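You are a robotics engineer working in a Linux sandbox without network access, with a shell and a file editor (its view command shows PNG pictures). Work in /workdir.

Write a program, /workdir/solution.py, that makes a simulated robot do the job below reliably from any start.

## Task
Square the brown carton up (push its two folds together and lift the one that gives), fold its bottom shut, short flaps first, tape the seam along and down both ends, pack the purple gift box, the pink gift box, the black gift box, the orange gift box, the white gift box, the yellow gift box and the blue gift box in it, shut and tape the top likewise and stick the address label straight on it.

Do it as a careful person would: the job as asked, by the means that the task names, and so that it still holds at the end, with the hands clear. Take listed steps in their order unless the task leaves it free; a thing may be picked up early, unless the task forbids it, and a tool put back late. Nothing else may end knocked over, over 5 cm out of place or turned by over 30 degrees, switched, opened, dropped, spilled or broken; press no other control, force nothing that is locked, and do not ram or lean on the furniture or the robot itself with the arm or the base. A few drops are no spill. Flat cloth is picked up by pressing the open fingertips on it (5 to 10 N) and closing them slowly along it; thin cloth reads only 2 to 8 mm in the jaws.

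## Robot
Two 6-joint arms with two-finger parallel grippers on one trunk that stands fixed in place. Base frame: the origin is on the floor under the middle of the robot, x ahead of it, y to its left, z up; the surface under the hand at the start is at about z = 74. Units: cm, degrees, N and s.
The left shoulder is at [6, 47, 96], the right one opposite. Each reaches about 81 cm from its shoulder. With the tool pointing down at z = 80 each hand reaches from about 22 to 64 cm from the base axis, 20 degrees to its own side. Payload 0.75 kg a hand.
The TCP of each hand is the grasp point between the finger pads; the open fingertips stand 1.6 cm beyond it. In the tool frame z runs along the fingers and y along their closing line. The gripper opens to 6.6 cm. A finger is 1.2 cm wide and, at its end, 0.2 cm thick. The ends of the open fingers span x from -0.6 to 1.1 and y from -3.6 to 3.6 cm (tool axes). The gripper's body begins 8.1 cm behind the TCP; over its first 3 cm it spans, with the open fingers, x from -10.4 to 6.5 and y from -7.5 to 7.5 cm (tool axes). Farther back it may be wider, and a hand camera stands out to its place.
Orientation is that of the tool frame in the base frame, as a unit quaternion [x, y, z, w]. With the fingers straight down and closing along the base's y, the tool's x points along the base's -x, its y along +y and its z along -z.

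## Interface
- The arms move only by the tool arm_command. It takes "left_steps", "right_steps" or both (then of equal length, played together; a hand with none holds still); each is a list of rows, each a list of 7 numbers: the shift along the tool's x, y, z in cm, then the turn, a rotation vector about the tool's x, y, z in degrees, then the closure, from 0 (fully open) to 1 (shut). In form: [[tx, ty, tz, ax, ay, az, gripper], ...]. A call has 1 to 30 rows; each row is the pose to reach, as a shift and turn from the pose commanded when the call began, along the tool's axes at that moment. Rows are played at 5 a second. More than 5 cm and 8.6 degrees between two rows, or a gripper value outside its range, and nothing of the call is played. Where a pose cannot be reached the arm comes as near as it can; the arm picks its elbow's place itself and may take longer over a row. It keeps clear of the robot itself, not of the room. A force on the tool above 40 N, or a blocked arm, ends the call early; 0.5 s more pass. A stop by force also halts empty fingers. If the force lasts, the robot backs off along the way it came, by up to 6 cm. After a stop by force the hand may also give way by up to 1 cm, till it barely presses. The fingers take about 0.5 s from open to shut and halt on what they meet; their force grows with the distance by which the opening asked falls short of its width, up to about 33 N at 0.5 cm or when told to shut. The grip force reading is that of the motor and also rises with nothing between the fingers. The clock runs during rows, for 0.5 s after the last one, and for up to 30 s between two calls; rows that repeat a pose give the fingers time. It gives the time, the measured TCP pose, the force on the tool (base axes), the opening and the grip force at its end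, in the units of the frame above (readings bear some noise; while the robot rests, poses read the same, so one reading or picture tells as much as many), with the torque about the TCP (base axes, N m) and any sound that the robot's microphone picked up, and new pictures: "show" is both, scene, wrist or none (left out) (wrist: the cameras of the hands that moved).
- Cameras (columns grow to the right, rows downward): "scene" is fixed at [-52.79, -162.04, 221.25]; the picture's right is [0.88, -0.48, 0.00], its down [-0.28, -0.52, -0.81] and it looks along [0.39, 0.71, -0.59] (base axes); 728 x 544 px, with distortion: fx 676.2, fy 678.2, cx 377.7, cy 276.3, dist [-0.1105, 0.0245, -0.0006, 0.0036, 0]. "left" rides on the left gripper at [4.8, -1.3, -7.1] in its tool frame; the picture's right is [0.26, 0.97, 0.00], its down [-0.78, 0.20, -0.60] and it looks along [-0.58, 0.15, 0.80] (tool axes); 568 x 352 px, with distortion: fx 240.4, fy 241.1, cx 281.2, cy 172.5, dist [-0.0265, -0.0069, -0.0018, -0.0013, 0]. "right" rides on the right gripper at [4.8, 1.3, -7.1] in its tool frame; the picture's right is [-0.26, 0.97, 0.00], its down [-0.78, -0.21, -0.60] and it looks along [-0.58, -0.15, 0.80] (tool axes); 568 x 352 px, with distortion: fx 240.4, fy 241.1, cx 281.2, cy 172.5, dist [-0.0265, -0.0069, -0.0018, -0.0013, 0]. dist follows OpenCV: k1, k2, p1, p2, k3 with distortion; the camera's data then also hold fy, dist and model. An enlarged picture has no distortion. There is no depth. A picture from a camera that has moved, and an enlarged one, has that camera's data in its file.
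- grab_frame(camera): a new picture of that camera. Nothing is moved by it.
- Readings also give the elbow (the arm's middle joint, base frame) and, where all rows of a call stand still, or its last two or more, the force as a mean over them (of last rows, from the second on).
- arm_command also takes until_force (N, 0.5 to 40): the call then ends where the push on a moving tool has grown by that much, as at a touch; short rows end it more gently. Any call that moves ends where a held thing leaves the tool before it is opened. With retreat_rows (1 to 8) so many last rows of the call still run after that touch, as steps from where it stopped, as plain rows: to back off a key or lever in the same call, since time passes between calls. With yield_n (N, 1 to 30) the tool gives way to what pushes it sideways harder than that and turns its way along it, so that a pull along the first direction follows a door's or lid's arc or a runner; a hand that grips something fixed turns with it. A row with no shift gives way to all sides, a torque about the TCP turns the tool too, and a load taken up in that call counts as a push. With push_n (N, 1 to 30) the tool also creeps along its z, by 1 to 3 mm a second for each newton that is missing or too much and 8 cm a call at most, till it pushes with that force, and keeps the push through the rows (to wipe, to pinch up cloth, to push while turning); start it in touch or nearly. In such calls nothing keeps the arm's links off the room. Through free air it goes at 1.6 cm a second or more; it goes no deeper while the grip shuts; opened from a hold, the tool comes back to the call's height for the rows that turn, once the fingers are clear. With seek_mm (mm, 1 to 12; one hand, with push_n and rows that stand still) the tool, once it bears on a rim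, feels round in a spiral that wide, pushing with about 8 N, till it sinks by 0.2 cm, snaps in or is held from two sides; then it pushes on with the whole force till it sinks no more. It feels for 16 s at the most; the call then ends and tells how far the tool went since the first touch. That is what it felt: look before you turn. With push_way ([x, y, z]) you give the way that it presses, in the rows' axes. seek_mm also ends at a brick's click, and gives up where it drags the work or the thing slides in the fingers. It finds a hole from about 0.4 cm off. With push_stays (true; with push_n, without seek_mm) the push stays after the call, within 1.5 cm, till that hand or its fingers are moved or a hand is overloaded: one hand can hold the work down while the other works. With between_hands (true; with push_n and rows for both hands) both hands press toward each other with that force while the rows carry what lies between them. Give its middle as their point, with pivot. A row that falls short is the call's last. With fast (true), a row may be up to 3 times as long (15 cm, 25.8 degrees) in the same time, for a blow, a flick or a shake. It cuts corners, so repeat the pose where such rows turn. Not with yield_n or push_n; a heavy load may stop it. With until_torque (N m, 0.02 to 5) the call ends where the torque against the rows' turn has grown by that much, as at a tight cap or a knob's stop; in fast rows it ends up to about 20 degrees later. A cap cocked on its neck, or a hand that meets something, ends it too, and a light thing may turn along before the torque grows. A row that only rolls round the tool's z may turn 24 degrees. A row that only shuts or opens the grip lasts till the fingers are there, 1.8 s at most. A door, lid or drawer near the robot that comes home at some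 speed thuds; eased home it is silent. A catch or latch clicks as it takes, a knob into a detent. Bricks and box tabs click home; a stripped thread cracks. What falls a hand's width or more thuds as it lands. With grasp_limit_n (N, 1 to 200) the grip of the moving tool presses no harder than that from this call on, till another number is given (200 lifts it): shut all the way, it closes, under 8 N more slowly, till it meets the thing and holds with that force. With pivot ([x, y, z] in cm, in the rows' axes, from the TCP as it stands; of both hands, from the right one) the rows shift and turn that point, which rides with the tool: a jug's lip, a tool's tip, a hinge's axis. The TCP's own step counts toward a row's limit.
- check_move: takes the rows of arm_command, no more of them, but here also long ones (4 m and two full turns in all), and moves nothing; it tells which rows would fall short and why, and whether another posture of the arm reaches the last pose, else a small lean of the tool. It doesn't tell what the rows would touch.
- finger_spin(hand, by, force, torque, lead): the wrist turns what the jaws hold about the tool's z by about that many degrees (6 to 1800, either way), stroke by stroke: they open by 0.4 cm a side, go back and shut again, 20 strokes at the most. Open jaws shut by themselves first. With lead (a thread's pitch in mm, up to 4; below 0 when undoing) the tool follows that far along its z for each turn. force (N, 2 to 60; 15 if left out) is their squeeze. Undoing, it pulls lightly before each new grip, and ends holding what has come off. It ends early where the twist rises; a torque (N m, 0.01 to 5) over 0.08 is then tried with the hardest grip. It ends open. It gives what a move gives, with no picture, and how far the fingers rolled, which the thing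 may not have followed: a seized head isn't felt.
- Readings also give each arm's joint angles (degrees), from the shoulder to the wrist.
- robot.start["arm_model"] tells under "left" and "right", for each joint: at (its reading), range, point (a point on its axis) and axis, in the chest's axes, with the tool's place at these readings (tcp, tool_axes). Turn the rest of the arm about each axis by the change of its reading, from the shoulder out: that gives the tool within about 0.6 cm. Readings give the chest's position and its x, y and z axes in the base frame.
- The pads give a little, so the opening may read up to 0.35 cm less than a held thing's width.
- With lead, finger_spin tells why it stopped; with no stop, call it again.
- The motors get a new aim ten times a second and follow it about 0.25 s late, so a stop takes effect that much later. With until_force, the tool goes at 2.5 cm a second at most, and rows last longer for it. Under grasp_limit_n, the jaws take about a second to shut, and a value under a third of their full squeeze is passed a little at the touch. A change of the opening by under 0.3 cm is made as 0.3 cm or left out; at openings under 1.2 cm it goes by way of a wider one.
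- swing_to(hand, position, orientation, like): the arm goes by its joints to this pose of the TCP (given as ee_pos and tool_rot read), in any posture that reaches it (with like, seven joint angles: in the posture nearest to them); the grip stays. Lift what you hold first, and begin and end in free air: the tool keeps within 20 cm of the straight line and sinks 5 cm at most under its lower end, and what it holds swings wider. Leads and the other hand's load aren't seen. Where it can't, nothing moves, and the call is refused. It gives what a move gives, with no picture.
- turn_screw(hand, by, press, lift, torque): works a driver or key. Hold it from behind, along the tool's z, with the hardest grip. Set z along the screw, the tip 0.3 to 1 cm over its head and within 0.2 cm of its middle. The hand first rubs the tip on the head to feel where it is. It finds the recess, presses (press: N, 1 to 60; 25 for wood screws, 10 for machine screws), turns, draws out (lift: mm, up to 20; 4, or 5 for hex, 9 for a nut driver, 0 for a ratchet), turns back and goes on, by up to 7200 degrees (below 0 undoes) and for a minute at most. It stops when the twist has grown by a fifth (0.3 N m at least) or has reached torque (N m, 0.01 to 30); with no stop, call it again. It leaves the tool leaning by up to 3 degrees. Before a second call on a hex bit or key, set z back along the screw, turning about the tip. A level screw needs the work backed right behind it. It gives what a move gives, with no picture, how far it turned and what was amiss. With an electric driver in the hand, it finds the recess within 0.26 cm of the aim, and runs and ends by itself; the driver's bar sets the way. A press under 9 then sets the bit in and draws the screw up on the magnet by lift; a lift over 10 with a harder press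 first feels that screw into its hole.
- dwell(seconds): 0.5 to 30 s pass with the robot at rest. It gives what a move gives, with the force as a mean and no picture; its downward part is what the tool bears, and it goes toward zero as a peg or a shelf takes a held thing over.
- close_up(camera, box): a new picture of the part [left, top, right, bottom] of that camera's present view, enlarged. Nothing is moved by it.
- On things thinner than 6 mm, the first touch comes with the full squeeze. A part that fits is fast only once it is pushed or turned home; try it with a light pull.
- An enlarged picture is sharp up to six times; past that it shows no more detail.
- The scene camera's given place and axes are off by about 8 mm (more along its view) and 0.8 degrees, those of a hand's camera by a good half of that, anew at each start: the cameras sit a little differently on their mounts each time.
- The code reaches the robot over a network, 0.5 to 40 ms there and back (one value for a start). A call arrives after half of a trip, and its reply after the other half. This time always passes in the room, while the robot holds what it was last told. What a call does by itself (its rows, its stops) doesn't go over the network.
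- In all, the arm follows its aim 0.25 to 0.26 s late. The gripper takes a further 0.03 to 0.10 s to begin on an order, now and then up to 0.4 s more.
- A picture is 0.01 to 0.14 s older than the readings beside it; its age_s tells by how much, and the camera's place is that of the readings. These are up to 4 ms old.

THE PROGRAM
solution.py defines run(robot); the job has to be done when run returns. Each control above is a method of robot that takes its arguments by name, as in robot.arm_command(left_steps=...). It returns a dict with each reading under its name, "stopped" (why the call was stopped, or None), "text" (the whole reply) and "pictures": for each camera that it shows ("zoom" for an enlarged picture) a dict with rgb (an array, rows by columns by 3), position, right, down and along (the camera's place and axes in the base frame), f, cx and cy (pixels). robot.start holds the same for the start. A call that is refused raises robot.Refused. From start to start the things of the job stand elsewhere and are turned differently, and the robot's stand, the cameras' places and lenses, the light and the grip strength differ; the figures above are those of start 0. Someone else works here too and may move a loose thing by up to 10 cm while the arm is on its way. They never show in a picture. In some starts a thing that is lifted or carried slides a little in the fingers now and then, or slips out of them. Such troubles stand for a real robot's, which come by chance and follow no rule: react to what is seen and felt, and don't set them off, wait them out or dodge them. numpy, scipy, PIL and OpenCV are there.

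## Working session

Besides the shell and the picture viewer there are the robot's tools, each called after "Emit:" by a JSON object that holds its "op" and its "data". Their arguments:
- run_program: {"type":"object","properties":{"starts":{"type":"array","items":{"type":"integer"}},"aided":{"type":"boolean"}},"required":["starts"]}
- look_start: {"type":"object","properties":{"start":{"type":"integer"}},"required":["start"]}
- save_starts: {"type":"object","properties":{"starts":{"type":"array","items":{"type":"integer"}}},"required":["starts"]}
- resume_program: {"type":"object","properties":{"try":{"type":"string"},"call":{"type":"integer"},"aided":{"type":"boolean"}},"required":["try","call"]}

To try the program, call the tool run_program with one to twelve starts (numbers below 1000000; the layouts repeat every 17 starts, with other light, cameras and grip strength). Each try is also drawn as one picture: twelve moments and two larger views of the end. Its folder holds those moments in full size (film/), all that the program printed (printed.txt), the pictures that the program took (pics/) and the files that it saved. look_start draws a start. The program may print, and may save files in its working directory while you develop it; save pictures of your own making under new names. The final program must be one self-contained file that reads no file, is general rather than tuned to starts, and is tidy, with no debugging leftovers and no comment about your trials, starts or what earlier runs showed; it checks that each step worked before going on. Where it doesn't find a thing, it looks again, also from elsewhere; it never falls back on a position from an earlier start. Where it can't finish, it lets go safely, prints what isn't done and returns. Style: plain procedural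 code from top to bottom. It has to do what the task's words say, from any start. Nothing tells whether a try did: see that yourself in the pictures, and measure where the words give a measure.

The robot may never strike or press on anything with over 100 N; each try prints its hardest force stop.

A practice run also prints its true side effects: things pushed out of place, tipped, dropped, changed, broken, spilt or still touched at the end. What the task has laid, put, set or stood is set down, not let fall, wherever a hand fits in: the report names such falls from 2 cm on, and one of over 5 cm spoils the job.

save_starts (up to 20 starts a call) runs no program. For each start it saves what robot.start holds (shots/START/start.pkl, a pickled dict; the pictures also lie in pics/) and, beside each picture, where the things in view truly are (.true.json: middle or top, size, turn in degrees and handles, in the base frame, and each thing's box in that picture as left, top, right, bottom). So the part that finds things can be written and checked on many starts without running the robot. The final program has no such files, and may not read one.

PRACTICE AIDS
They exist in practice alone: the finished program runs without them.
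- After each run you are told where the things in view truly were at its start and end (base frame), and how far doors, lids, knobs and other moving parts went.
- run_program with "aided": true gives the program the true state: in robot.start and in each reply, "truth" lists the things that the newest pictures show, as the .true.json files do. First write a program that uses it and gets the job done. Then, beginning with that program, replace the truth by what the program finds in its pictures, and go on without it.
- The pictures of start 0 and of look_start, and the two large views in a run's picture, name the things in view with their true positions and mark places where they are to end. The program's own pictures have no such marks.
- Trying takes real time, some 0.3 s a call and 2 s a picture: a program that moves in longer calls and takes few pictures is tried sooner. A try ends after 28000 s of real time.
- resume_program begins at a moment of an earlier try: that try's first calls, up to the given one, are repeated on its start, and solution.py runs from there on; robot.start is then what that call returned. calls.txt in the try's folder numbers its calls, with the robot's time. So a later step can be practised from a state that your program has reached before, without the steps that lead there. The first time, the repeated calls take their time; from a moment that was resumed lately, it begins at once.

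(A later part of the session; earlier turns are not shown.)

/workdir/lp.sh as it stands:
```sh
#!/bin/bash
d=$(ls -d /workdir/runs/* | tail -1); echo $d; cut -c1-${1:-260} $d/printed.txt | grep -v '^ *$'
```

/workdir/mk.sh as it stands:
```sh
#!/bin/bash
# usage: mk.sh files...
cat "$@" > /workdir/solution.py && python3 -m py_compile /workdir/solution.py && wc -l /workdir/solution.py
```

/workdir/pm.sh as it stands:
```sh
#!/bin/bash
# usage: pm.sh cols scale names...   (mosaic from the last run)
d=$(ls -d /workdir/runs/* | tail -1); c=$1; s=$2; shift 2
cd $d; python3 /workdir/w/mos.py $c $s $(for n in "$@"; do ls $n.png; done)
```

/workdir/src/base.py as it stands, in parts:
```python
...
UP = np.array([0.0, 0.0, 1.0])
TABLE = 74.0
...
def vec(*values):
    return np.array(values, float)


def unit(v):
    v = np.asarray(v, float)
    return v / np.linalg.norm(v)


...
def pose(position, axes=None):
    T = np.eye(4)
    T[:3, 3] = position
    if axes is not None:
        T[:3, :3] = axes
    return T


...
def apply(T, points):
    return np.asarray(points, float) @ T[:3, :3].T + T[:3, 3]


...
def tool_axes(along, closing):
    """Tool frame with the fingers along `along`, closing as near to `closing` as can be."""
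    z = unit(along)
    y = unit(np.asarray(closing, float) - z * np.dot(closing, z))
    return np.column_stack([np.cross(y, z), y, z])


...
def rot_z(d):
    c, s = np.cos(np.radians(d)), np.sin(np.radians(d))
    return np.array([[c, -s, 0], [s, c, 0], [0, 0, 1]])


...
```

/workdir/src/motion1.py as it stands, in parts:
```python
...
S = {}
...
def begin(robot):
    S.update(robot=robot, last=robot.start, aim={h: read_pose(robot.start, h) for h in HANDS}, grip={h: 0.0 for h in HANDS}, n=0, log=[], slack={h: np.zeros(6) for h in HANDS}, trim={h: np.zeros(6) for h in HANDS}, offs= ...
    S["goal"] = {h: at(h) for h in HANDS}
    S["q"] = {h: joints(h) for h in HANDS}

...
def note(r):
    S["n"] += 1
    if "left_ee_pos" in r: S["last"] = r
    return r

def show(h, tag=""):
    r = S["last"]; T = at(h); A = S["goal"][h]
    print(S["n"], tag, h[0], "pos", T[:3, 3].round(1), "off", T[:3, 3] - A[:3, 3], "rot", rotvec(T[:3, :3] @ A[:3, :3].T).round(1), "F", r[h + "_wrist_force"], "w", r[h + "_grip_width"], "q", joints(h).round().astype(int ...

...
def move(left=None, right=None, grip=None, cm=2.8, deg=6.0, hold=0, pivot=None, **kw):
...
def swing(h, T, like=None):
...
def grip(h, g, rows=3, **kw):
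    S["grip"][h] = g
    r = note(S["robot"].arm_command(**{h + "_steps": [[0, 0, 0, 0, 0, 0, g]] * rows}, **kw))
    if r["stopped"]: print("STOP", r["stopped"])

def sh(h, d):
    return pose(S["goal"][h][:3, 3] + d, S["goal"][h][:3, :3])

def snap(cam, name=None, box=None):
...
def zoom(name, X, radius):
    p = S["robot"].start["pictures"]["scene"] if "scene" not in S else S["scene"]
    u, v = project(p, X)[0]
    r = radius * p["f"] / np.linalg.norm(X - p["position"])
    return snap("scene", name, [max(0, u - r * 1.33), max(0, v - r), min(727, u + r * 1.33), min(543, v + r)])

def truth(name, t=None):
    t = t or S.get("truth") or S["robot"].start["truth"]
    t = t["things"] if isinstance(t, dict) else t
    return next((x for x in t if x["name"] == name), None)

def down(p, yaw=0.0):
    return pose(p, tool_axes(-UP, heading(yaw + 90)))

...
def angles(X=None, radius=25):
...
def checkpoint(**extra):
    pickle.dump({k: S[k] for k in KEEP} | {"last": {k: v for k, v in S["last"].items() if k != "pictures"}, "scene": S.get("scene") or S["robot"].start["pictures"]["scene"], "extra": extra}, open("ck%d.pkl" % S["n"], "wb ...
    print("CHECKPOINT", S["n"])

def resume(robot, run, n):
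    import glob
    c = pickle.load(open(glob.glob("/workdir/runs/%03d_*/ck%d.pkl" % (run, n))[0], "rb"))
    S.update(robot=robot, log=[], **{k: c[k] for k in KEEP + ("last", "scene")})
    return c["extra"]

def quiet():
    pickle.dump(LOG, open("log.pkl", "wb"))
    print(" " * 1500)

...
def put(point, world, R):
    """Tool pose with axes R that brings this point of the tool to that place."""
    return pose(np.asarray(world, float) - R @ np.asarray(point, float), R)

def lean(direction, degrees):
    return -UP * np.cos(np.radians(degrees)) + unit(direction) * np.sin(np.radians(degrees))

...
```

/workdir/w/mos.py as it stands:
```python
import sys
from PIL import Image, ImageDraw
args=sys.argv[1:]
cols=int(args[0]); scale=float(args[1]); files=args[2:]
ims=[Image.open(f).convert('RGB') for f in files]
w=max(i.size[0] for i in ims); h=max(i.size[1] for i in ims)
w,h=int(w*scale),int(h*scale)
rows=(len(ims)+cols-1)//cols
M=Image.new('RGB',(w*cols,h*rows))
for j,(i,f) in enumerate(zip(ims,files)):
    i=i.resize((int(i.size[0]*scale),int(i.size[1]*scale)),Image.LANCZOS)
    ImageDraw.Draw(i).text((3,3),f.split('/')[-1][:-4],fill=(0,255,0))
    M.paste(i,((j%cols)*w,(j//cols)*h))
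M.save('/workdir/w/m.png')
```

Emit:
{"op": "run_program", "data": {"starts": [14], "aided": true}}

```text
start 14: the program ran to its end; ended at 71 s after 54 calls; force stops 0; side effects: order carton left is still touched; picture: runs/019_start14/film.png
truly, at the start (base frame, cm): brown carton middle [45.9, 2.7, 74.2], turned -89.0 degrees; purple gift box middle [57.8, 40.5, 75.9], turned -136.0 degrees; brown carton inside top [41.4, 2.6, 82.8], turned -89.0 degrees; pink gift box middle [43.4, 30.6, 75.9], turned -79.0 degrees; black gift box middle [35.3, 38.9, 75.9], turned 1.0 degrees; orange gift box middle [43.5, 44.0, 75.9], turned 94.0 degrees; white gift box middle [33.1, -46.1, 75.9], turned 173.0 degrees; yellow gift box middle [46.2, -47.7, 75.9], turned 86.0 degrees; blue gift box middle [57.9, -45.5, 75.9], turned 121.0 degrees; address label middle [62.5, 25.3, 81.5], turned -79.0 degrees; brown carton left bottom flap middle [36.9, 6.1, 74.9], turned to 0.0 degrees (shut 90.0, open 0.0); brown carton back bottom flap middle [36.8, -14.4, 75.2], turned to 0.0 degrees (shut 90.0, open 0.0); brown carton left wall middle [45.9, 6.2, 74.9], turned to 2.0 degrees (shut 90.0, open 0.0); brown carton right bottom flap middle [37.2, -17.9, 74.5], turned to -0.0 degrees (shut 90.0, open 0.0); brown carton front bottom flap middle [36.5, 2.5, 74.2], turned to 0.0 degrees (shut 90.0, open 0.0); brown carton back wall middle [46.2, -14.3, 75.2], turned to 178.0 degrees (shut 90.0, open 0.0)
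truly, at the end (base frame, cm): brown carton middle [46.5, 3.8, 74.2], turned -90.0 degrees; purple gift box middle [57.8, 40.5, 75.9], turned -136.0 degrees; brown carton inside top [42.0, 3.8, 82.9], turned -90.0 degrees; pink gift box middle [43.4, 30.6, 75.9], turned -79.0 degrees; black gift box middle [35.3, 38.9, 75.9], turned 1.0 degrees; orange gift box middle [43.5, 44.0, 75.9], turned 94.0 degrees; white gift box middle [33.1, -46.1, 75.9], turned 173.0 degrees; yellow gift box middle [46.2, -47.7, 75.9], turned 86.0 degrees; blue gift box middle [57.8, -45.9, 75.9], turned 121.0 degrees; address label middle [62.5, 25.3, 81.5], turned -79.0 degrees; brown carton right wall middle [46.6, -16.7, 74.4], turned to 2.0 degrees (shut 90.0, open 0.0); brown carton left wall middle [46.5, 7.3, 75.0], turned to 2.0 degrees (shut 90.0, open 0.0); brown carton right bottom flap middle [37.6, -16.7, 74.4], turned to -0.0 degrees (shut 90.0, open 0.0); red tape gun middle [47.2, -35.2, 76.9], turned -10.0 degrees; brown carton back wall middle [46.6, -13.2, 75.1], turned to 178.0 degrees (shut 90.0, open 0.0); brown carton left bottom flap middle [37.5, 7.3, 75.0], turned to 0.0 degrees (shut 90.0, open 0.0)
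truly, parts that move: brown carton left bottom flap turns from 90 (shut) to 0 (open) degrees: 0 at the start, 0 to 0 on the way, 0 at the end; brown carton back bottom flap turns from 90 (shut) to 0 (open) degrees: 0 at the start, 0 to 0 on the way, 0 at the end; brown carton left wall turns from 90 (shut) to 0 (open) degrees: 2 at the start, 2 to 13.1 on the way, 2 at the end; brown carton right bottom flap turns from 90 (shut) to 0 (open) degrees: -0 at the start, -0 to -0 on the way, -0 at the end; brown carton front bottom flap turns from 90 (shut) to 0 (open) degrees: 0 at the start, 0 to 0 on the way, 0 at the end; brown carton back wall turns from 90 (shut) to 0 (open) degrees: 178 at the start, 166.9 to 178 on the way, 178 at the end; brown carton left top flap turns from 90 (shut) to 0 (open) degrees: 0 at the start, 0 to 0 on the way, 0 at the end; brown carton front top flap turns from 90 (shut) to 0 (open) degrees: 0 at the start, 0 to 0 on the way, 0 at the end
 q [28 39 92 12 46 21]
40  l pos [45.9 18.2 76. ] off [1.05 0.74 0.57] rot [-0.3 -0.9  1.1] F [-2.6, 12.8, 16.7] w 0.0 q [26 39 98 42 36 85]
41  r pos [ 46.4 -21.2  79.6] off [ 0.93 -2.76 -0.67] rot [-2.2  0.4 -0.8] F [-1.3, -19.3, -1.8] w 6.62 q [29 35 91 11 50 22]
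    42 C ([46.9, 4.6, 74.2], -89.0, 0); bW 167; i ([42.5, 4.5, 82.9], -89.0, None); lB 0; lW 13; rB 0; rT 0; rW 13
45 1.15 r pos [ 45.5 -24.9  77.3] off [-0.06 -0.15 -0.07] rot [-0.2 -0.3 -0.4] F [4.8, 1.9, -4.3] w 6.59 q [ 25  34 100  16  42  13]
50  r pos [ 46.6 -21.7  77.1] off [ 1.12 -3.03 -0.26] rot [-2.   0.1 -0.9] F [-7.1, -26.3, 8.7] w 6.62 q [28 38 92 12 46 20]
50  l pos [45.9 18.1 76. ] off [1.01 0.69 0.58] rot [-0.3 -0.8  1. ] F [-2.8, 11.4, 16.5] w 0.0 q [27 39 98 42 36 85]
51  r pos [ 46.4 -21.2  80.4] off [ 0.92 -2.61 -0.52] rot [-1.9  0.2 -0.5] F [-0.6, -17.1, -1.8] w 6.62 q [29 34 91 12 50 22]
    52 C ([47.0, 4.6, 74.2], -89.0, 0); bW 166; i ([42.6, 4.5, 82.9], -89.0, None); lB 0; lW 13; rB 0; rT 0; rW 13
```

```bash
cd /workdir; ./lp.sh 130
```

```text
/workdir/runs/019_start14
6  l pos [45.  17.4 76. ] off [ 0.07 -0.03  0.59] rot [-0.2 -0.2 -0.2] F [-5.4, 5.7, 13.0] w 0.0 q [28 39 98 42 37 85]
11  r pos [45.1 -3.5 77.5] off [-0.26 -0.12  0.17] rot [-0.3  0.4  0.4] F [-7.1, -7.7, 7.4] w 6.59 q [45 55 58 10 60 40]
z -0.014796088790805628
14  l pos [45.  17.4 76. ] off [ 0.12 -0.05  0.58] rot [-0.4 -0.1 -0. ] F [-6.0, 5.5, 11.6] w 0.0 q [28 39 98 42 37 85]
CHECKPOINT 14
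15 0.75 r pos [ 45.6 -24.5  77.4] off [0.03 0.21 0.42] rot [ 0.4 -0.3  0.1] F [-0.4, 1.7, 8.0] w 6.56 q [ 25  34 100  17  42  12]
20  r pos [ 46.6 -21.6  76.7] off [ 1.12 -3.06 -0.25] rot [-2.   0.  -0.9] F [-8.3, -25.7, 8.3] w 6.62 q [28 38 92 12 45 20]
20  l pos [45.7 18.2 76. ] off [0.8  0.73 0.58] rot [-0.2 -0.5  1. ] F [-3.9, 12.6, 16.5] w 0.0 q [27 39 98 42 37 85]
21  r pos [ 46.5 -21.2  79.8] off [ 0.99 -2.7  -0.65] rot [-2.4  0.3 -0.7] F [-0.4, -18.7, -1.9] w 6.62 q [29 35 91 11 50 22]
    22 C ([46.8, 4.6, 74.2], -89.0, 0); bW 167; i ([42.3, 4.5, 82.9], -89.0, None); lB 0; lW 12; rB 0; rT 0; rW 12
25 0.95 r pos [ 45.5 -24.7  77.2] off [-0.06  0.05 -0.01] rot [ 0.2 -0.1 -0. ] F [4.7, 2.9, -3.6] w 6.59 q [25 34 99 17 42 12]
30  r pos [ 46.7 -21.6  77. ] off [ 1.25 -3.14 -0.23] rot [-2.1  0.  -0.9] F [-8.1, -27.0, 10.2] w 6.62 q [28 38 92 12 46 20]
30  l pos [45.9 18.2 76. ] off [0.99 0.74 0.56] rot [-0.2 -0.8  1.1] F [-3.1, 11.6, 16.4] w 0.0 q [27 39 98 42 36 85]
31  r pos [ 46.4 -21.1  80.1] off [ 0.96 -2.73 -0.55] rot [-2.   0.1 -0.7] F [0.2, -18.6, -2.5] w 6.62 q [29 35 91 12 50 22]
    32 C ([46.9, 4.6, 74.2], -89.0, 0); bW 167; i ([42.5, 4.5, 82.9], -89.0, None); lB 0; lW 12; rB 0; rT 0; rW 12
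35 0.55 r pos [ 45.6 -24.7  77. ] off [-0.    0.01  0.26] rot [ 0.2 -0.3  0.1] F [0.4, 0.7, 4.6] w 6.59 q [ 25  34 100  17  42  12
40  r pos [ 46.6 -21.6  76.4] off [ 1.08 -3.06 -0.4 ] rot [-2.2  0.2 -1. ] F [-7.6, -26.9, 8.1] w 6.62 q [28 39 92 12 46 21]
40  l pos [45.9 18.2 76. ] off [1.05 0.74 0.57] rot [-0.3 -0.9  1.1] F [-2.6, 12.8, 16.7] w 0.0 q [26 39 98 42 36 85]
41  r pos [ 46.4 -21.2  79.6] off [ 0.93 -2.76 -0.67] rot [-2.2  0.4 -0.8] F [-1.3, -19.3, -1.8] w 6.62 q [29 35 91 11 50 22]
    42 C ([46.9, 4.6, 74.2], -89.0, 0); bW 167; i ([42.5, 4.5, 82.9], -89.0, None); lB 0; lW 13; rB 0; rT 0; rW 13
45 1.15 r pos [ 45.5 -24.9  77.3] off [-0.06 -0.15 -0.07] rot [-0.2 -0.3 -0.4] F [4.8, 1.9, -4.3] w 6.59 q [ 25  34 100  16  42  1
50  r pos [ 46.6 -21.7  77.1] off [ 1.12 -3.03 -0.26] rot [-2.   0.1 -0.9] F [-7.1, -26.3, 8.7] w 6.62 q [28 38 92 12 46 20]
50  l pos [45.9 18.1 76. ] off [1.01 0.69 0.58] rot [-0.3 -0.8  1. ] F [-2.8, 11.4, 16.5] w 0.0 q [27 39 98 42 36 85]
51  r pos [ 46.4 -21.2  80.4] off [ 0.92 -2.61 -0.52] rot [-1.9  0.2 -0.5] F [-0.6, -17.1, -1.8] w 6.62 q [29 34 91 12 50 22]
    52 C ([47.0, 4.6, 74.2], -89.0, 0); bW 166; i ([42.6, 4.5, 82.9], -89.0, None); lB 0; lW 13; rB 0; rT 0; rW 13
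```

```bash
cd /workdir; cat > w/e9.py <<'EOF'

def run(robot):
    e = resume(robot, 19, 14); o, u, v, z = e["o"], e["u"], e["v"], e["z"]
    P = lambda a, b, c: o + a * u + b * v + c * UP
    R = lambda a, c, t=12: put((0.25, -3.3, 1.6), P(a, -1, c), tool_axes(lean(u, t), u))
    move(right=R(-29.6, 2)); move(right=R(-29.6, 0.85), cm=0.5)
    move(right=R(-24.4, 0.85), cm=0.7); show("right"); show("left")
    def arc(th):
        c = vec(-10.6 - 17 * np.cos(np.radians(th)), 0.3 + 17 * np.sin(np.radians(th)))
        d = unit(vec(13.4, 0.3) - c)
        c = c + d * np.interp(th, [2, 30, 60, 120], [3.2, 2.6, 1.6, 1.2])
        return R(c[0], c[1], np.interp(th, [20, 120], [12, 45]))
    for a0, a1 in ((2, 30), (30, 60), (60, 90), (90, 105), (105, 120)):
        move(right=[arc(a) for a in np.linspace(a0, a1, 8)[1:]]); show("right"); show("left"); angles(P(0, 0, 8), 24)
        checkpoint(o=o, u=u, v=v)
    move(right=sh("right", -u * 4 + UP * 1)); move(right=sh("right", -u * 10 + UP * 4)); angles(P(0, 0, 8), 24)
    note(robot.dwell(seconds=10)); angles(P(0, 0, 8), 24)
    checkpoint(o=o, u=u, v=v)
    quiet()
EOF
./mk.sh src/base.py src/motion1.py w/e9.py
```

```text
348 /workdir/solution.py
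```

Emit:
{"op": "resume_program", "data": {"try": "019_start14", "call": 14, "aided": true}}

```text
start 14: the program ran to its end; ended at 43 s after 18 calls; force stops 0; side effects: none; picture: runs/020_start14/film.png
truly, at the start (base frame, cm): brown carton middle [45.9, 2.7, 74.2], turned -89.0 degrees; purple gift box middle [57.8, 40.5, 75.9], turned -136.0 degrees; brown carton inside top [41.4, 2.6, 82.8], turned -89.0 degrees; pink gift box middle [43.4, 30.6, 75.9], turned -79.0 degrees; black gift box middle [35.3, 38.9, 75.9], turned 1.0 degrees; orange gift box middle [43.5, 44.0, 75.9], turned 94.0 degrees; white gift box middle [33.1, -46.1, 75.9], turned 173.0 degrees; yellow gift box middle [46.2, -47.7, 75.9], turned 86.0 degrees; blue gift box middle [57.9, -45.5, 75.9], turned 121.0 degrees; address label middle [62.5, 25.3, 81.5], turned -79.0 degrees; brown carton left bottom flap middle [36.9, 6.1, 74.9], turned to 0.0 degrees (shut 90.0, open 0.0); brown carton back bottom flap middle [36.8, -14.4, 75.2], turned to 0.0 degrees (shut 90.0, open 0.0); brown carton left wall middle [45.9, 6.2, 74.9], turned to 2.0 degrees (shut 90.0, open 0.0); brown carton right bottom flap middle [37.2, -17.9, 74.5], turned to -0.0 degrees (shut 90.0, open 0.0); brown carton front bottom flap middle [36.5, 2.5, 74.2], turned to 0.0 degrees (shut 90.0, open 0.0); brown carton back wall middle [46.2, -14.3, 75.2], turned to 178.0 degrees (shut 90.0, open 0.0)
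truly, at the end (base frame, cm): brown carton middle [46.1, 3.3, 74.2], turned -90.0 degrees; purple gift box middle [57.8, 40.5, 75.9], turned -136.0 degrees; brown carton inside top [41.6, 3.3, 82.9], turned -90.0 degrees; pink gift box middle [43.4, 30.6, 75.9], turned -79.0 degrees; black gift box middle [35.3, 38.9, 75.9], turned 1.0 degrees; orange gift box middle [43.5, 44.0, 75.9], turned 94.0 degrees; white gift box middle [33.1, -46.1, 75.9], turned 173.0 degrees; yellow gift box middle [46.2, -47.7, 75.9], turned 86.0 degrees; blue gift box middle [57.7, -45.6, 75.9], turned 124.0 degrees; address label middle [62.5, 25.3, 81.5], turned -79.0 degrees; brown carton left wall middle [46.1, 6.8, 74.9], turned to 2.0 degrees (shut 90.0, open 0.0); brown carton left bottom flap middle [37.1, 6.8, 74.9], turned to 0.0 degrees (shut 90.0, open 0.0); brown carton left top flap middle [55.1, 6.8, 74.9], turned to 0.0 degrees (shut 90.0, open 0.0); brown carton front bottom flap middle [36.7, 3.3, 74.2], turned to -0.0 degrees (shut 90.0, open 0.0); brown carton front top flap middle [55.5, 3.3, 74.2], turned to -0.0 degrees (shut 90.0, open 0.0); brown carton back wall middle [46.1, -13.7, 75.2], turned to 178.0 degrees (shut 90.0, open 0.0)
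truly, parts that move: brown carton left bottom flap turns from 90 (shut) to 0 (open) degrees: 0 at the start, 0 to 0 on the way, 0 at the end; brown carton back bottom flap turns from 90 (shut) to 0 (open) degrees: 0 at the start, 0 to 0 on the way, 0 at the end; brown carton left wall turns from 90 (shut) to 0 (open) degrees: 2 at the start, 2 to 2 on the way, 2 at the end; brown carton right bottom flap turns from 90 (shut) to 0 (open) degrees: -0 at the start, -0 to -0 on the way, 0 at the end; brown carton front bottom flap turns from 90 (shut) to 0 (open) degrees: 0 at the start, 0 to 0 on the way, -0 at the end; brown carton back wall turns from 90 (shut) to 0 (open) degrees: 178 at the start, 178 to 178 on the way, 178 at the end; brown carton left top flap turns from 90 (shut) to 0 (open) degrees: 0 at the start, 0 to 0 on the way, 0 at the end; brown carton front top flap turns from 90 (shut) to 0 (open) degrees: 0 at the start, 0 to 0 on the way, -0 at the end
lB 0; lT 0; lW 2
CHECKPOINT 23
24  r pos [45.4 -1.1 93.1] off [ 0.03 -0.09 -0.11] rot [-0.2  0.   0. ] F [-5.0, -5.1, 0.7] w 6.59 q [40 36 69 38 53 22]
24  l pos [45.  17.4 76. ] off [ 0.11 -0.07  0.6 ] rot [-0.4 -0.1 -0. ] F [-8.0, 7.7, 15.7] w 0.0 q [28 39 98 42 37 85]
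    25 C ([46.1, 3.3, 74.2], -90.0, 0); bW 178; fB 0; fT 0; i ([41.6, 3.3, 82.9], -90.0, None); lB 0; lT 0; lW 2
CHECKPOINT 25
26  r pos [45.2  2.6 91.6] off [-0.08 -0.06 -0.01] rot [-0.3 -0.1 -0.1] F [-4.8, -6.4, 0.6] w 6.59 q [42 41 66 44 49 19]
26  l pos [45.  17.4 76. ] off [ 0.11 -0.07  0.6 ] rot [-0.4 -0.1 -0. ] F [-9.5, 7.0, 14.7] w 0.0 q [28 39 98 42 37 85]
    27 C ([46.1, 3.3, 74.2], -90.0, 0); fB 0; fT 0; i ([41.6, 3.3, 82.9], -90.0, None); lB 0; lT 0; lW 2
CHECKPOINT 27
    30 C ([46.1, 3.3, 74.2], -90.0, 0); bW 178; fB 0; fT 0; i ([41.6, 3.3, 82.9], -90.0, None); lB 0; lT 0; lW 2
    32 C ([46.1, 3.3, 74.2], -90.0, 0); bW 178; fB 0; fT 0; i ([41.6, 3.3, 82.9], -90.0, None); lB 0; lT 0; lW 2
CHECKPOINT 32
```

```bash
cd /workdir; ./lp.sh 150; ./pm.sh 3 0.55 's0??'
```

```text
/workdir/runs/020_start14
17  r pos [ 45.5 -19.   77.1] off [ 0.04 -0.15  0.04] rot [ 0.1 -0.3  0.1] F [-4.7, -4.6, 3.4] w 6.59 q [31 38 92 15 45 20]
17  l pos [45.  17.4 76. ] off [ 0.11 -0.07  0.59] rot [-0.4 -0.1 -0. ] F [-8.4, 7.5, 15.4] w 0.0 q [28 39 98 42 37 85]
18  r pos [ 45.4 -17.2  84.6] off [-0.04  0.1  -0.04] rot [ 0.1 -0.3  0.3] F [0.3, 0.6, -3.0] w 6.59 q [32 30 89 16 53 22]
18  l pos [45.  17.4 76. ] off [ 0.11 -0.07  0.59] rot [-0.4 -0.1 -0. ] F [-8.6, 8.1, 15.5] w 0.0 q [28 39 98 42 37 85]
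    19 C ([46.1, 3.3, 74.2], -90.0, 0); bB 0; bW 178; i ([41.6, 3.3, 82.9], -90.0, None); lB 0; lW 2; rB 0; rW 2
CHECKPOINT 19
20  r pos [ 45.4 -12.7  91.2] off [-0.   -0.05  0.  ] rot [-0.1  0.1  0. ] F [-0.2, 0.2, -3.3] w 6.59 q [33 28 83 25 58 21]
20  l pos [45.  17.4 76. ] off [ 0.11 -0.07  0.59] rot [-0.4 -0.1 -0. ] F [-9.1, 6.8, 14.5] w 0.0 q [28 39 98 42 37 85]
    21 C ([46.1, 3.3, 74.2], -90.0, 0); bW 178; fB 0; i ([41.6, 3.3, 82.9], -90.0, None); lB 0; lT 0; lW 2; rW 2
CHECKPOINT 21
22  r pos [45.3 -5.1 93.7] off [-0.05 -0.07 -0.03] rot [ 0.1  0.1 -0.3] F [-5.8, -4.3, 0.8] w 6.59 q [38 32 74 34 56 23]
22  l pos [45.  17.4 76. ] off [ 0.11 -0.07  0.6 ] rot [-0.4 -0.1 -0. ] F [-8.6, 7.1, 14.5] w 0.0 q [28 39 98 42 37 85]
    23 C ([46.1, 3.3, 74.2], -90.0, 0); bW 178; fB 0; fT 0; i ([41.6, 3.3, 82.9], -90.0, None); lB 0; lT 0; lW 2
CHECKPOINT 23
24  r pos [45.4 -1.1 93.1] off [ 0.03 -0.09 -0.11] rot [-0.2  0.   0. ] F [-5.0, -5.1, 0.7] w 6.59 q [40 36 69 38 53 22]
24  l pos [45.  17.4 76. ] off [ 0.11 -0.07  0.6 ] rot [-0.4 -0.1 -0. ] F [-8.0, 7.7, 15.7] w 0.0 q [28 39 98 42 37 85]
    25 C ([46.1, 3.3, 74.2], -90.0, 0); bW 178; fB 0; fT 0; i ([41.6, 3.3, 82.9], -90.0, None); lB 0; lT 0; lW 2
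CHECKPOINT 25
26  r pos [45.2  2.6 91.6] off [-0.08 -0.06 -0.01] rot [-0.3 -0.1 -0.1] F [-4.8, -6.4, 0.6] w 6.59 q [42 41 66 44 49 19]
26  l pos [45.  17.4 76. ] off [ 0.11 -0.07  0.6 ] rot [-0.4 -0.1 -0. ] F [-9.5, 7.0, 14.7] w 0.0 q [28 39 98 42 37 85]
    27 C ([46.1, 3.3, 74.2], -90.0, 0); fB 0; fT 0; i ([41.6, 3.3, 82.9], -90.0, None); lB 0; lT 0; lW 2
CHECKPOINT 27
    30 C ([46.1, 3.3, 74.2], -90.0, 0); bW 178; fB 0; fT 0; i ([41.6, 3.3, 82.9], -90.0, None); lB 0; lT 0; lW 2
    32 C ([46.1, 3.3, 74.2], -90.0, 0); bW 178; fB 0; fT 0; i ([41.6, 3.3, 82.9], -90.0, None); lB 0; lT 0; lW 2
CHECKPOINT 32
```

View /workdir/w/m.png

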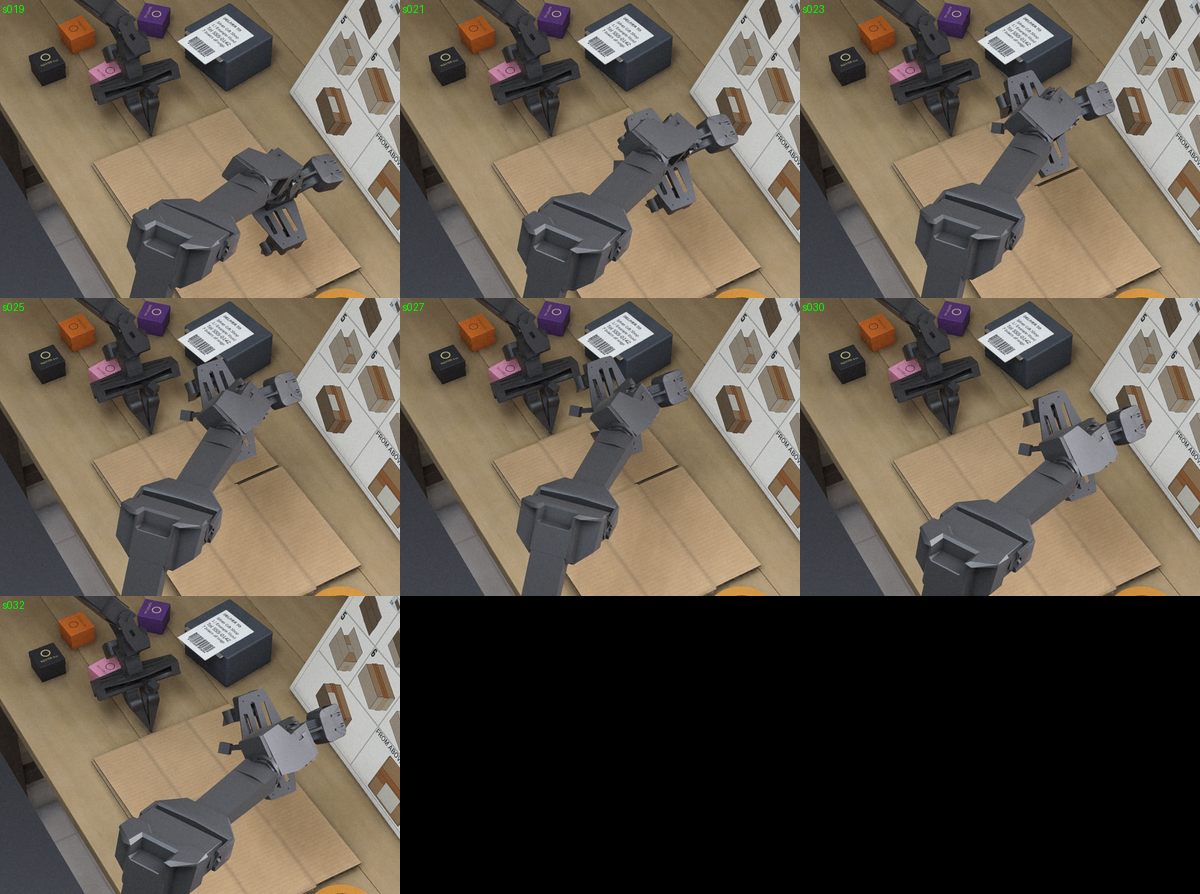

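```bash
cd /workdir; python3 - <<'EOF'
s=open('w/e9.py').read()
s=s.replace("move(right=R(-29.6, 2)); move(right=R(-29.6, 0.85), cm=0.5)","move(right=R(-30.3, 0.7), cm=0.5); move(right=R(-28.3, 0.7), cm=0.5)").replace("R(-24.4, 0.85)","R(-24.4, 0.7)")
open('w/e9.py','w').write(s)
EOF
./mk.sh src/base.py src/motion1.py w/e9.py
```

```text
348 /workdir/solution.py
```

Emit:
{"op": "resume_program", "data": {"try": "019_start14", "call": 14, "aided": true}}

```text
start 14: the program ran to its end; ended at 43 s after 18 calls; force stops 0; side effects: none; picture: runs/021_start14/film.png
truly, at the start (base frame, cm): brown carton middle [45.9, 2.7, 74.2], turned -89.0 degrees; purple gift box middle [57.8, 40.5, 75.9], turned -136.0 degrees; brown carton inside top [41.4, 2.6, 82.8], turned -89.0 degrees; pink gift box middle [43.4, 30.6, 75.9], turned -79.0 degrees; black gift box middle [35.3, 38.9, 75.9], turned 1.0 degrees; orange gift box middle [43.5, 44.0, 75.9], turned 94.0 degrees; white gift box middle [33.1, -46.1, 75.9], turned 173.0 degrees; yellow gift box middle [46.2, -47.7, 75.9], turned 86.0 degrees; blue gift box middle [57.9, -45.5, 75.9], turned 121.0 degrees; address label middle [62.5, 25.3, 81.5], turned -79.0 degrees; brown carton left bottom flap middle [36.9, 6.1, 74.9], turned to 0.0 degrees (shut 90.0, open 0.0); brown carton back bottom flap middle [36.8, -14.4, 75.2], turned to 0.0 degrees (shut 90.0, open 0.0); brown carton left wall middle [45.9, 6.2, 74.9], turned to 2.0 degrees (shut 90.0, open 0.0); brown carton right bottom flap middle [37.2, -17.9, 74.5], turned to -0.0 degrees (shut 90.0, open 0.0); brown carton front bottom flap middle [36.5, 2.5, 74.2], turned to 0.0 degrees (shut 90.0, open 0.0); brown carton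 back wall middle [46.2, -14.3, 75.2], turned to 178.0 degrees (shut 90.0, open 0.0)
truly, at the end (base frame, cm): brown carton middle [44.8, -1.5, 74.2], turned -93.0 degrees; purple gift box middle [57.8, 40.5, 75.9], turned -136.0 degrees; pink gift box middle [43.4, 30.6, 75.9], turned -79.0 degrees; black gift box middle [35.3, 38.9, 75.9], turned 1.0 degrees; orange gift box middle [43.5, 44.0, 75.9], turned 94.0 degrees; white gift box middle [33.1, -46.1, 75.9], turned 173.0 degrees; yellow gift box middle [46.2, -47.7, 75.9], turned 86.0 degrees; blue gift box middle [57.8, -46.2, 75.9], turned 118.0 degrees; address label middle [62.5, 25.3, 81.5], turned -79.0 degrees; brown carton back wall middle [44.7, -2.8, 91.5], turned to 94.5 degrees (shut 90.0, open 0.0); brown carton left wall middle [45.3, 10.0, 82.9], turned to 85.5 degrees (shut 90.0, open 0.0); brown carton back top flap middle [54.1, -3.3, 91.5], turned to 0.0 degrees (shut 90.0, open 0.0); brown carton left bottom flap middle [36.4, 10.4, 82.9], turned to -0.0 degrees (shut 90.0, open 0.0); brown carton right wall middle [44.1, -14.3, 82.8], turned to 85.5 degrees (shut 90.0, open 0.0); brown carton left top flap middle [54.3, 9.6, 82.9], turned to -0.0 degrees (shut 90.0, open 0.0); brown carton back bottom flap middle [35.3, -2.4, 91.5], turned to 0.0 degrees (shut 90.0, open 0.0)
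truly, parts that move: brown carton left bottom flap turns from 90 (shut) to 0 (open) degrees: 0 at the start, 0 to 0 on the way, -0 at the end; brown carton back bottom flap turns from 90 (shut) to 0 (open) degrees: 0 at the start, 0 to 0 on the way, 0 at the end; brown carton left wall turns from 90 (shut) to 0 (open) degrees: 2 at the start, 2 to 135 on the way, 85.5 at the end; brown carton right bottom flap turns from 90 (shut) to 0 (open) degrees: -0 at the start, -0 to -0 on the way, -0 at the end; brown carton front bottom flap turns from 90 (shut) to 0 (open) degrees: 0 at the start, 0 to 0 on the way, 0 at the end; brown carton back wall turns from 90 (shut) to 0 (open) degrees: 178 at the start, 45 to 178 on the way, 94.5 at the end; brown carton back top flap turns from 90 (shut) to 0 (open) degrees: 0 at the start, 0 to 0 on the way, 0 at the end; brown carton right wall turns from 90 (shut) to 0 (open) degrees: 30.3 at the start, 30.3 to 135 on the way, 85.5 at the end
KPOINT 23
24  r pos [46.7 -2.9 92.7] off [ 1.41 -1.87 -0.5 ] rot [-1.9 -1.  -0.5] F [-5.2, -20.6, 3.3] w 6.59 q [38 36 69 36 54 21]
24  l pos [45.8 18.3 76. ] off [0.89 0.82 0.58] rot [-0.3 -0.6  1.2] F [-5.9, 15.3, 13.2] w 0.0 q [26 39 98 42 37 85]
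    25 C ([46.1, -3.9, 77.0], -89.0, 7); bB 0; bW 45; i ([42.7, -4.3, 86.1], -89.0, None); lB 0; lT 0; lW 135; rW 135
CHECKPOINT 25
26  r pos [50.6 -2.5 91.5] off [ 5.29 -5.2  -0.2 ] rot [-2.1 -3.4 -3.7] F [1.0, -30.3, 4.7] w 6.62 q [36 41 66 42 49 16]
26  l pos [45.8 18.3 76. ] off [0.9  0.84 0.58] rot [-0.5 -0.4  1.4] F [-7.3, 15.1, 12.9] w 0.0 q [26 39 98 43 37 85]
    27 C ([48.6, -2.3, 75.8], -84.0, 8); bT 0; bW 45; i ([44.4, -3.9, 84.5], -84.0, None); lB 0; lT 0; lW 135; rW 135
CHECKPOINT 27
    30 C ([44.8, -1.5, 74.2], -93.0, 0); bT 0; bW 90; i ([40.3, -1.3, 82.8], -93.0, None); lB 0; lT 0; lW 90; rW 90
    32 C ([44.8, -1.5, 74.2], -93.0, 0); bT 0; bW 94; i ([40.3, -1.3, 82.8], -93.0, None); lB 0; lT 0; lW 85; rW 85
CHECKPOINT 32
```

```bash
cd /workdir; ./lp.sh 150 | head -14; ./pm.sh 3 0.55 's02?' 's03[13]'
```

```text
/workdir/runs/021_start14
17  r pos [ 46.5 -21.7  76.7] off [ 1.04 -2.89 -0.26] rot [-1.9  0.  -0.9] F [-8.0, -24.0, 8.2] w 6.62 q [28 38 92 12 45 20]
17  l pos [45.6 18.1 76. ] off [0.73 0.67 0.58] rot [-0.2 -0.6  0.8] F [-4.2, 13.5, 16.5] w 0.0 q [27 39 98 42 37 85]
18  r pos [ 46.6 -19.6  84.9] off [ 1.17 -2.29  0.22] rot [-1.7 -0.9 -0.7] F [-1.7, -16.1, 2.6] w 6.59 q [29 30 89 14 54 22]
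18  l pos [45.7 18.3 76. ] off [0.86 0.85 0.58] rot [-0.2 -0.6  0.9] F [-4.2, 12.5, 12.8] w 0.0 q [26 39 98 42 37 85]
    19 C ([46.8, 4.6, 74.3], -89.0, 0); bW 149; i ([42.4, 4.4, 82.9], -89.0, None); lB 0; lW 30; rB 0; rT 0; rW 30
CHECKPOINT 19
20  r pos [ 46.2 -13.5  92.2] off [ 0.74 -0.82  0.95] rot [-0.  -1.7 -0.4] F [1.3, -5.0, 2.2] w 6.59 q [32 26 83 24 58 21]
20  l pos [45.7 18.3 76. ] off [0.86 0.84 0.58] rot [-0.2 -0.6  0.9] F [-3.6, 9.4, 13.8] w 0.0 q [26 39 98 42 37 85]
    21 C ([46.8, 4.4, 74.3], -89.0, 1); bB 0; bW 116; i ([42.3, 4.2, 83.0], -89.0, None); lB 0; lW 63; rB 0; rW 63
CHECKPOINT 21
22  r pos [46.1 -5.7 94.2] off [ 0.71 -0.73  0.46] rot [-0.1 -0.9 -0.5] F [-5.4, -8.8, 2.7] w 6.59 q [37 32 74 33 56 22]
22  l pos [45.8 18.2 76. ] off [0.89 0.8  0.58] rot [-0.3 -0.6  1.1] F [-6.0, 11.4, 14.7] w 0.0 q [27 39 98 42 37 85]
    23 C ([46.8, 0.8, 74.5], -89.0, 2); bB 0; bW 75; i ([42.3, 0.5, 83.2], -89.0, None); lB 0; lT 0; lW 104; rW 104ls: cannot access 's03[13].png': No such file or directory
```

View /workdir/w/m.png

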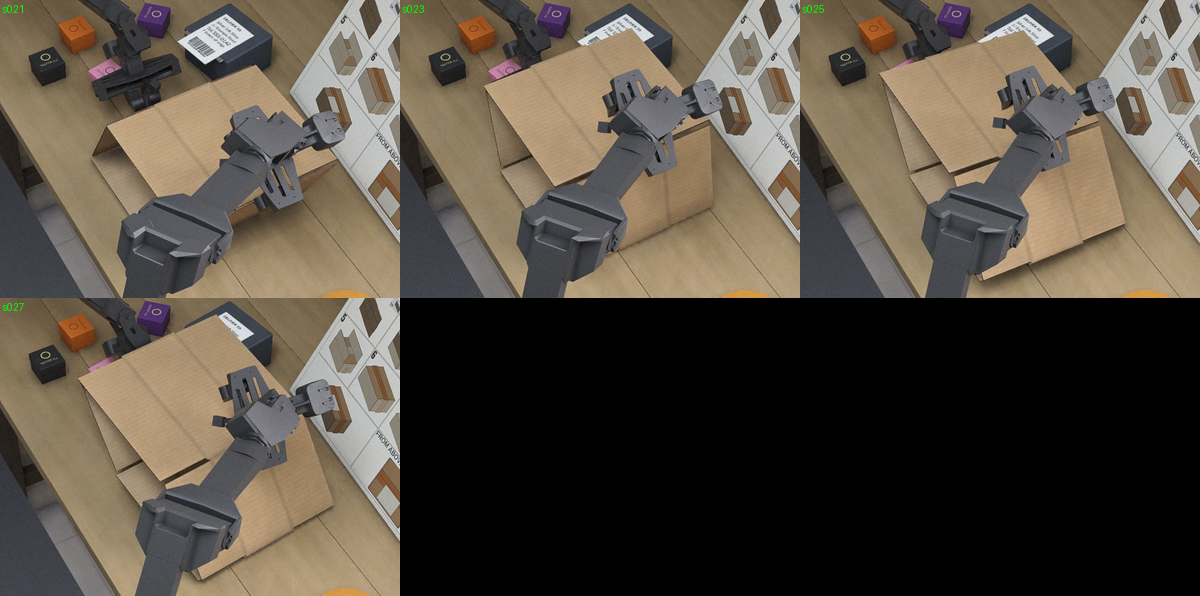

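```bash
cd /workdir
cat > w/e10.py <<'EOF'

def gun_frame():
    g = truth("red tape gun")
    return pose(vec(*g["centre"][:2], TABLE), rot_z(g["yaw"]))

def run(robot):
    begin(robot)
    snap("scene")
    print(truth("red tape gun"))
    G = gun_frame()
    swing("left", down(vec(25, 50, 110)))
    for i, (p, yaw, t) in enumerate([((2, -3, 13), 0, 0), ((10, -3, 8), 0, 0), ((14, -12, 8), 60, 25), ((12, 4, 8), -60, 0)]):
        swing("right", pose(apply(G, p), G[:3, :3] @ rot_z(yaw) @ tool_axes(lean(vec(1, 0, 0), t), vec(0, 1, 0))))
        snap("right", "g%d" % i)
    swing("right", down(vec(25, -55, 110)))
    zoom("z1", apply(G, (0, 0, 3)), 14); zoom("z2", apply(G, (11, -2, 3)), 6)
    quiet()
EOF
./mk.sh src/base.py src/motion1.py w/e10.py
```

```text
346 /workdir/solution.py
```

Emit:
{"op": "run_program", "data": {"starts": [14], "aided": true}}

```text
start 14: the program crashed; ended at 0 s after 1 calls; force stops 0; side effects: none; picture: runs/022_start14/film.png
truly, at the start (base frame, cm): brown carton middle [45.9, 2.7, 74.2], turned -89.0 degrees; purple gift box middle [57.8, 40.5, 75.9], turned -136.0 degrees; brown carton inside top [41.4, 2.6, 82.8], turned -89.0 degrees; pink gift box middle [43.4, 30.6, 75.9], turned -79.0 degrees; black gift box middle [35.3, 38.9, 75.9], turned 1.0 degrees; orange gift box middle [43.5, 44.0, 75.9], turned 94.0 degrees; white gift box middle [33.1, -46.1, 75.9], turned 173.0 degrees; yellow gift box middle [46.2, -47.7, 75.9], turned 86.0 degrees; blue gift box middle [57.9, -45.5, 75.9], turned 121.0 degrees; address label middle [62.5, 25.3, 81.5], turned -79.0 degrees; brown carton left bottom flap middle [36.9, 6.1, 74.9], turned to 0.0 degrees (shut 90.0, open 0.0); brown carton back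 bottom flap middle [36.8, -14.4, 75.2], turned to 0.0 degrees (shut 90.0, open 0.0); brown carton left wall middle [45.9, 6.2, 74.9], turned to 2.0 degrees (shut 90.0, open 0.0); brown carton right bottom flap middle [37.2, -17.9, 74.5], turned to -0.0 degrees (shut 90.0, open 0.0); brown carton front bottom flap middle [36.5, 2.5, 74.2], turned to 0.0 degrees (shut 90.0, open 0.0); brown carton back wall middle [46.2, -14.3, 75.2], turned to 178.0 degrees (shut 90.0, open 0.0)
truly, at the end (base frame, cm): brown carton middle [45.9, 2.7, 74.2], turned -89.0 degrees; purple gift box middle [57.8, 40.5, 75.9], turned -136.0 degrees; brown carton inside top [41.4, 2.6, 82.8], turned -89.0 degrees; pink gift box middle [43.4, 30.6, 75.9], turned -79.0 degrees; black gift box middle [35.3, 38.9, 75.9], turned 1.0 degrees; orange gift box middle [43.5, 44.0, 75.9], turned 94.0 degrees; white gift box middle [33.1, -46.1, 75.9], turned 173.0 degrees; yellow gift box middle [46.2, -47.7, 75.9], turned 86.0 degrees; blue gift box middle [57.9, -45.5, 75.9], turned 121.0 degrees; address label middle [62.5, 25.3, 81.5], turned -79.0 degrees; brown carton left bottom flap middle [36.9, 6.1, 74.9], turned to 0.0 degrees (shut 90.0, open 0.0); brown carton back bottom flap middle [36.8, -14.4, 75.2], turned to 0.0 degrees (shut 90.0, open 0.0); brown carton left wall middle [45.9, 6.2, 74.9], turned to 2.0 degrees (shut 90.0, open 0.0); brown carton right bottom flap middle [37.2, -17.9, 74.5], turned to -0.0 degrees (shut 90.0, open 0.0); brown carton front bottom flap middle [36.5, 2.5, 74.2], turned to 0.0 degrees (shut 90.0, open 0.0); brown carton back wall middle [46.2, -14.3, 75.2], turned to 178.0 degrees (shut 90.0, open 0.0)
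truly, parts that move: brown carton left bottom flap turns from 90 (shut) to 0 (open) degrees: 0 at the start, 0 to 0 on the way, 0 at the end; brown carton back bottom flap turns from 90 (shut) to 0 (open) degrees: 0 at the start, 0 to 0 on the way, 0 at the end; brown carton left wall turns from 90 (shut) to 0 (open) degrees: 2 at the start, 2 to 2 on the way, 2 at the end; brown carton right bottom flap turns from 90 (shut) to 0 (open) degrees: -0 at the start, -0 to -0 on the way, -0 at the end; brown carton front bottom flap turns from 90 (shut) to 0 (open) degrees: 0 at the start, 0 to 0 on the way, 0 at the end; brown carton back wall turns from 90 (shut) to 0 (open) degrees: 178 at the start, 178 to 178 on the way, 178 at the end
None
Traceback (most recent call last):
  File "solution.py", line 339, in run
    G = gun_frame()
  File "solution.py", line 333, in gun_frame
    return pose(vec(*g["centre"][:2], TABLE), rot_z(g["yaw"]))
                     ~^^^^^^^^^^
TypeError: 'NoneType' object is not subscriptable
```

```bash
cd /workdir; ./pm.sh 2 0.9 z1 z2 g0 g1
```

```text
ls: cannot access 'z1.png': No such file or directory
ls: cannot access 'z2.png': No such file or directory
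ls: cannot access 'g0.png': No such file or directory
ls: cannot access 'g1.png': No such file or directory
Traceback (most recent call last):
  File "/workdir/w/mos.py", line 6, in <module>
    w=max(i.size[0] for i in ims); h=max(i.size[1] for i in ims)
ValueError: max() iterable argument is empty
```

View /workdir/w/m.png

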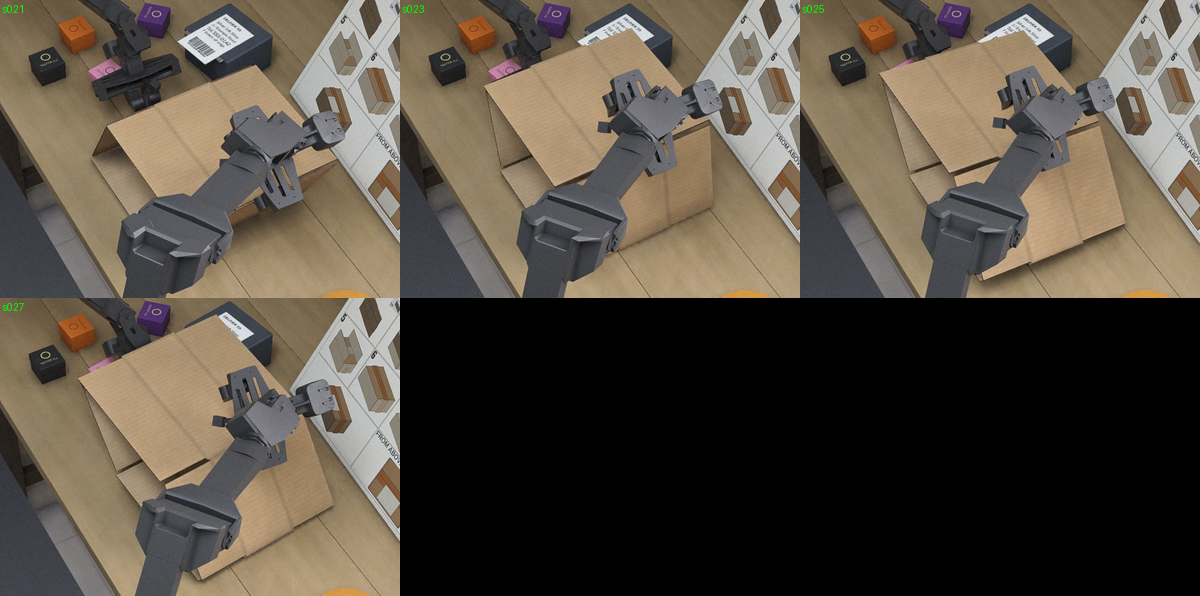

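```bash
cd /workdir; rm -f w/m.png; sed -i 's/^rm -f.*//' pm.sh; sed -i 's|^cd \$d;|rm -f /workdir/w/m.png; cd $d;|' pm.sh; cat > w/e10.py <<'EOF'

def gun_frame():
    g = truth("red tape gun")
    return pose(vec(*g["centre"][:2], TABLE), rot_z(g["yaw"]))

def run(robot):
    begin(robot)
    swing("left", down(vec(25, 50, 110))); swing("right", down(vec(25, -55, 110)))
    snap("scene")
    print(truth("red tape gun"))
    G = gun_frame()
    zoom("z1", apply(G, (0, 0, 3)), 14); zoom("z2", apply(G, (11, -2, 3)), 6)
    for i, (p, yaw, t) in enumerate([((2, -3, 13), 0, 0), ((10, -3, 8), 0, 0)]):
        swing("right", pose(apply(G, p), G[:3, :3] @ rot_z(yaw) @ tool_axes(lean(vec(1, 0, 0), t), vec(0, 1, 0))))
        snap("right", "g%d" % i)
    H = lambda z: pose(apply(G, (-5.2, -1.69, z)), G[:3, :3] @ tool_axes(-UP, vec(0, 1, 0)))
    move(right=H(12)); move(right=H(5)); snap("right", "g2"); checkpoint(G=G)
    move(right=H(2.3), cm=1); show("right"); grip("right", 1, 5); show("right"); print(S["last"]["right_grasp_force"]); snap("right", "g3")
    checkpoint(G=G)
    move(right=H(20)); show("right"); snap("right", "g4"); zoom("z3", apply(G, (0, 0, 20)), 18); print(truth("red tape gun"))
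    checkpoint(G=G)
    quiet()
EOF
./mk.sh src/base.py src/motion1.py w/e10.py
```

```text
351 /workdir/solution.py
```

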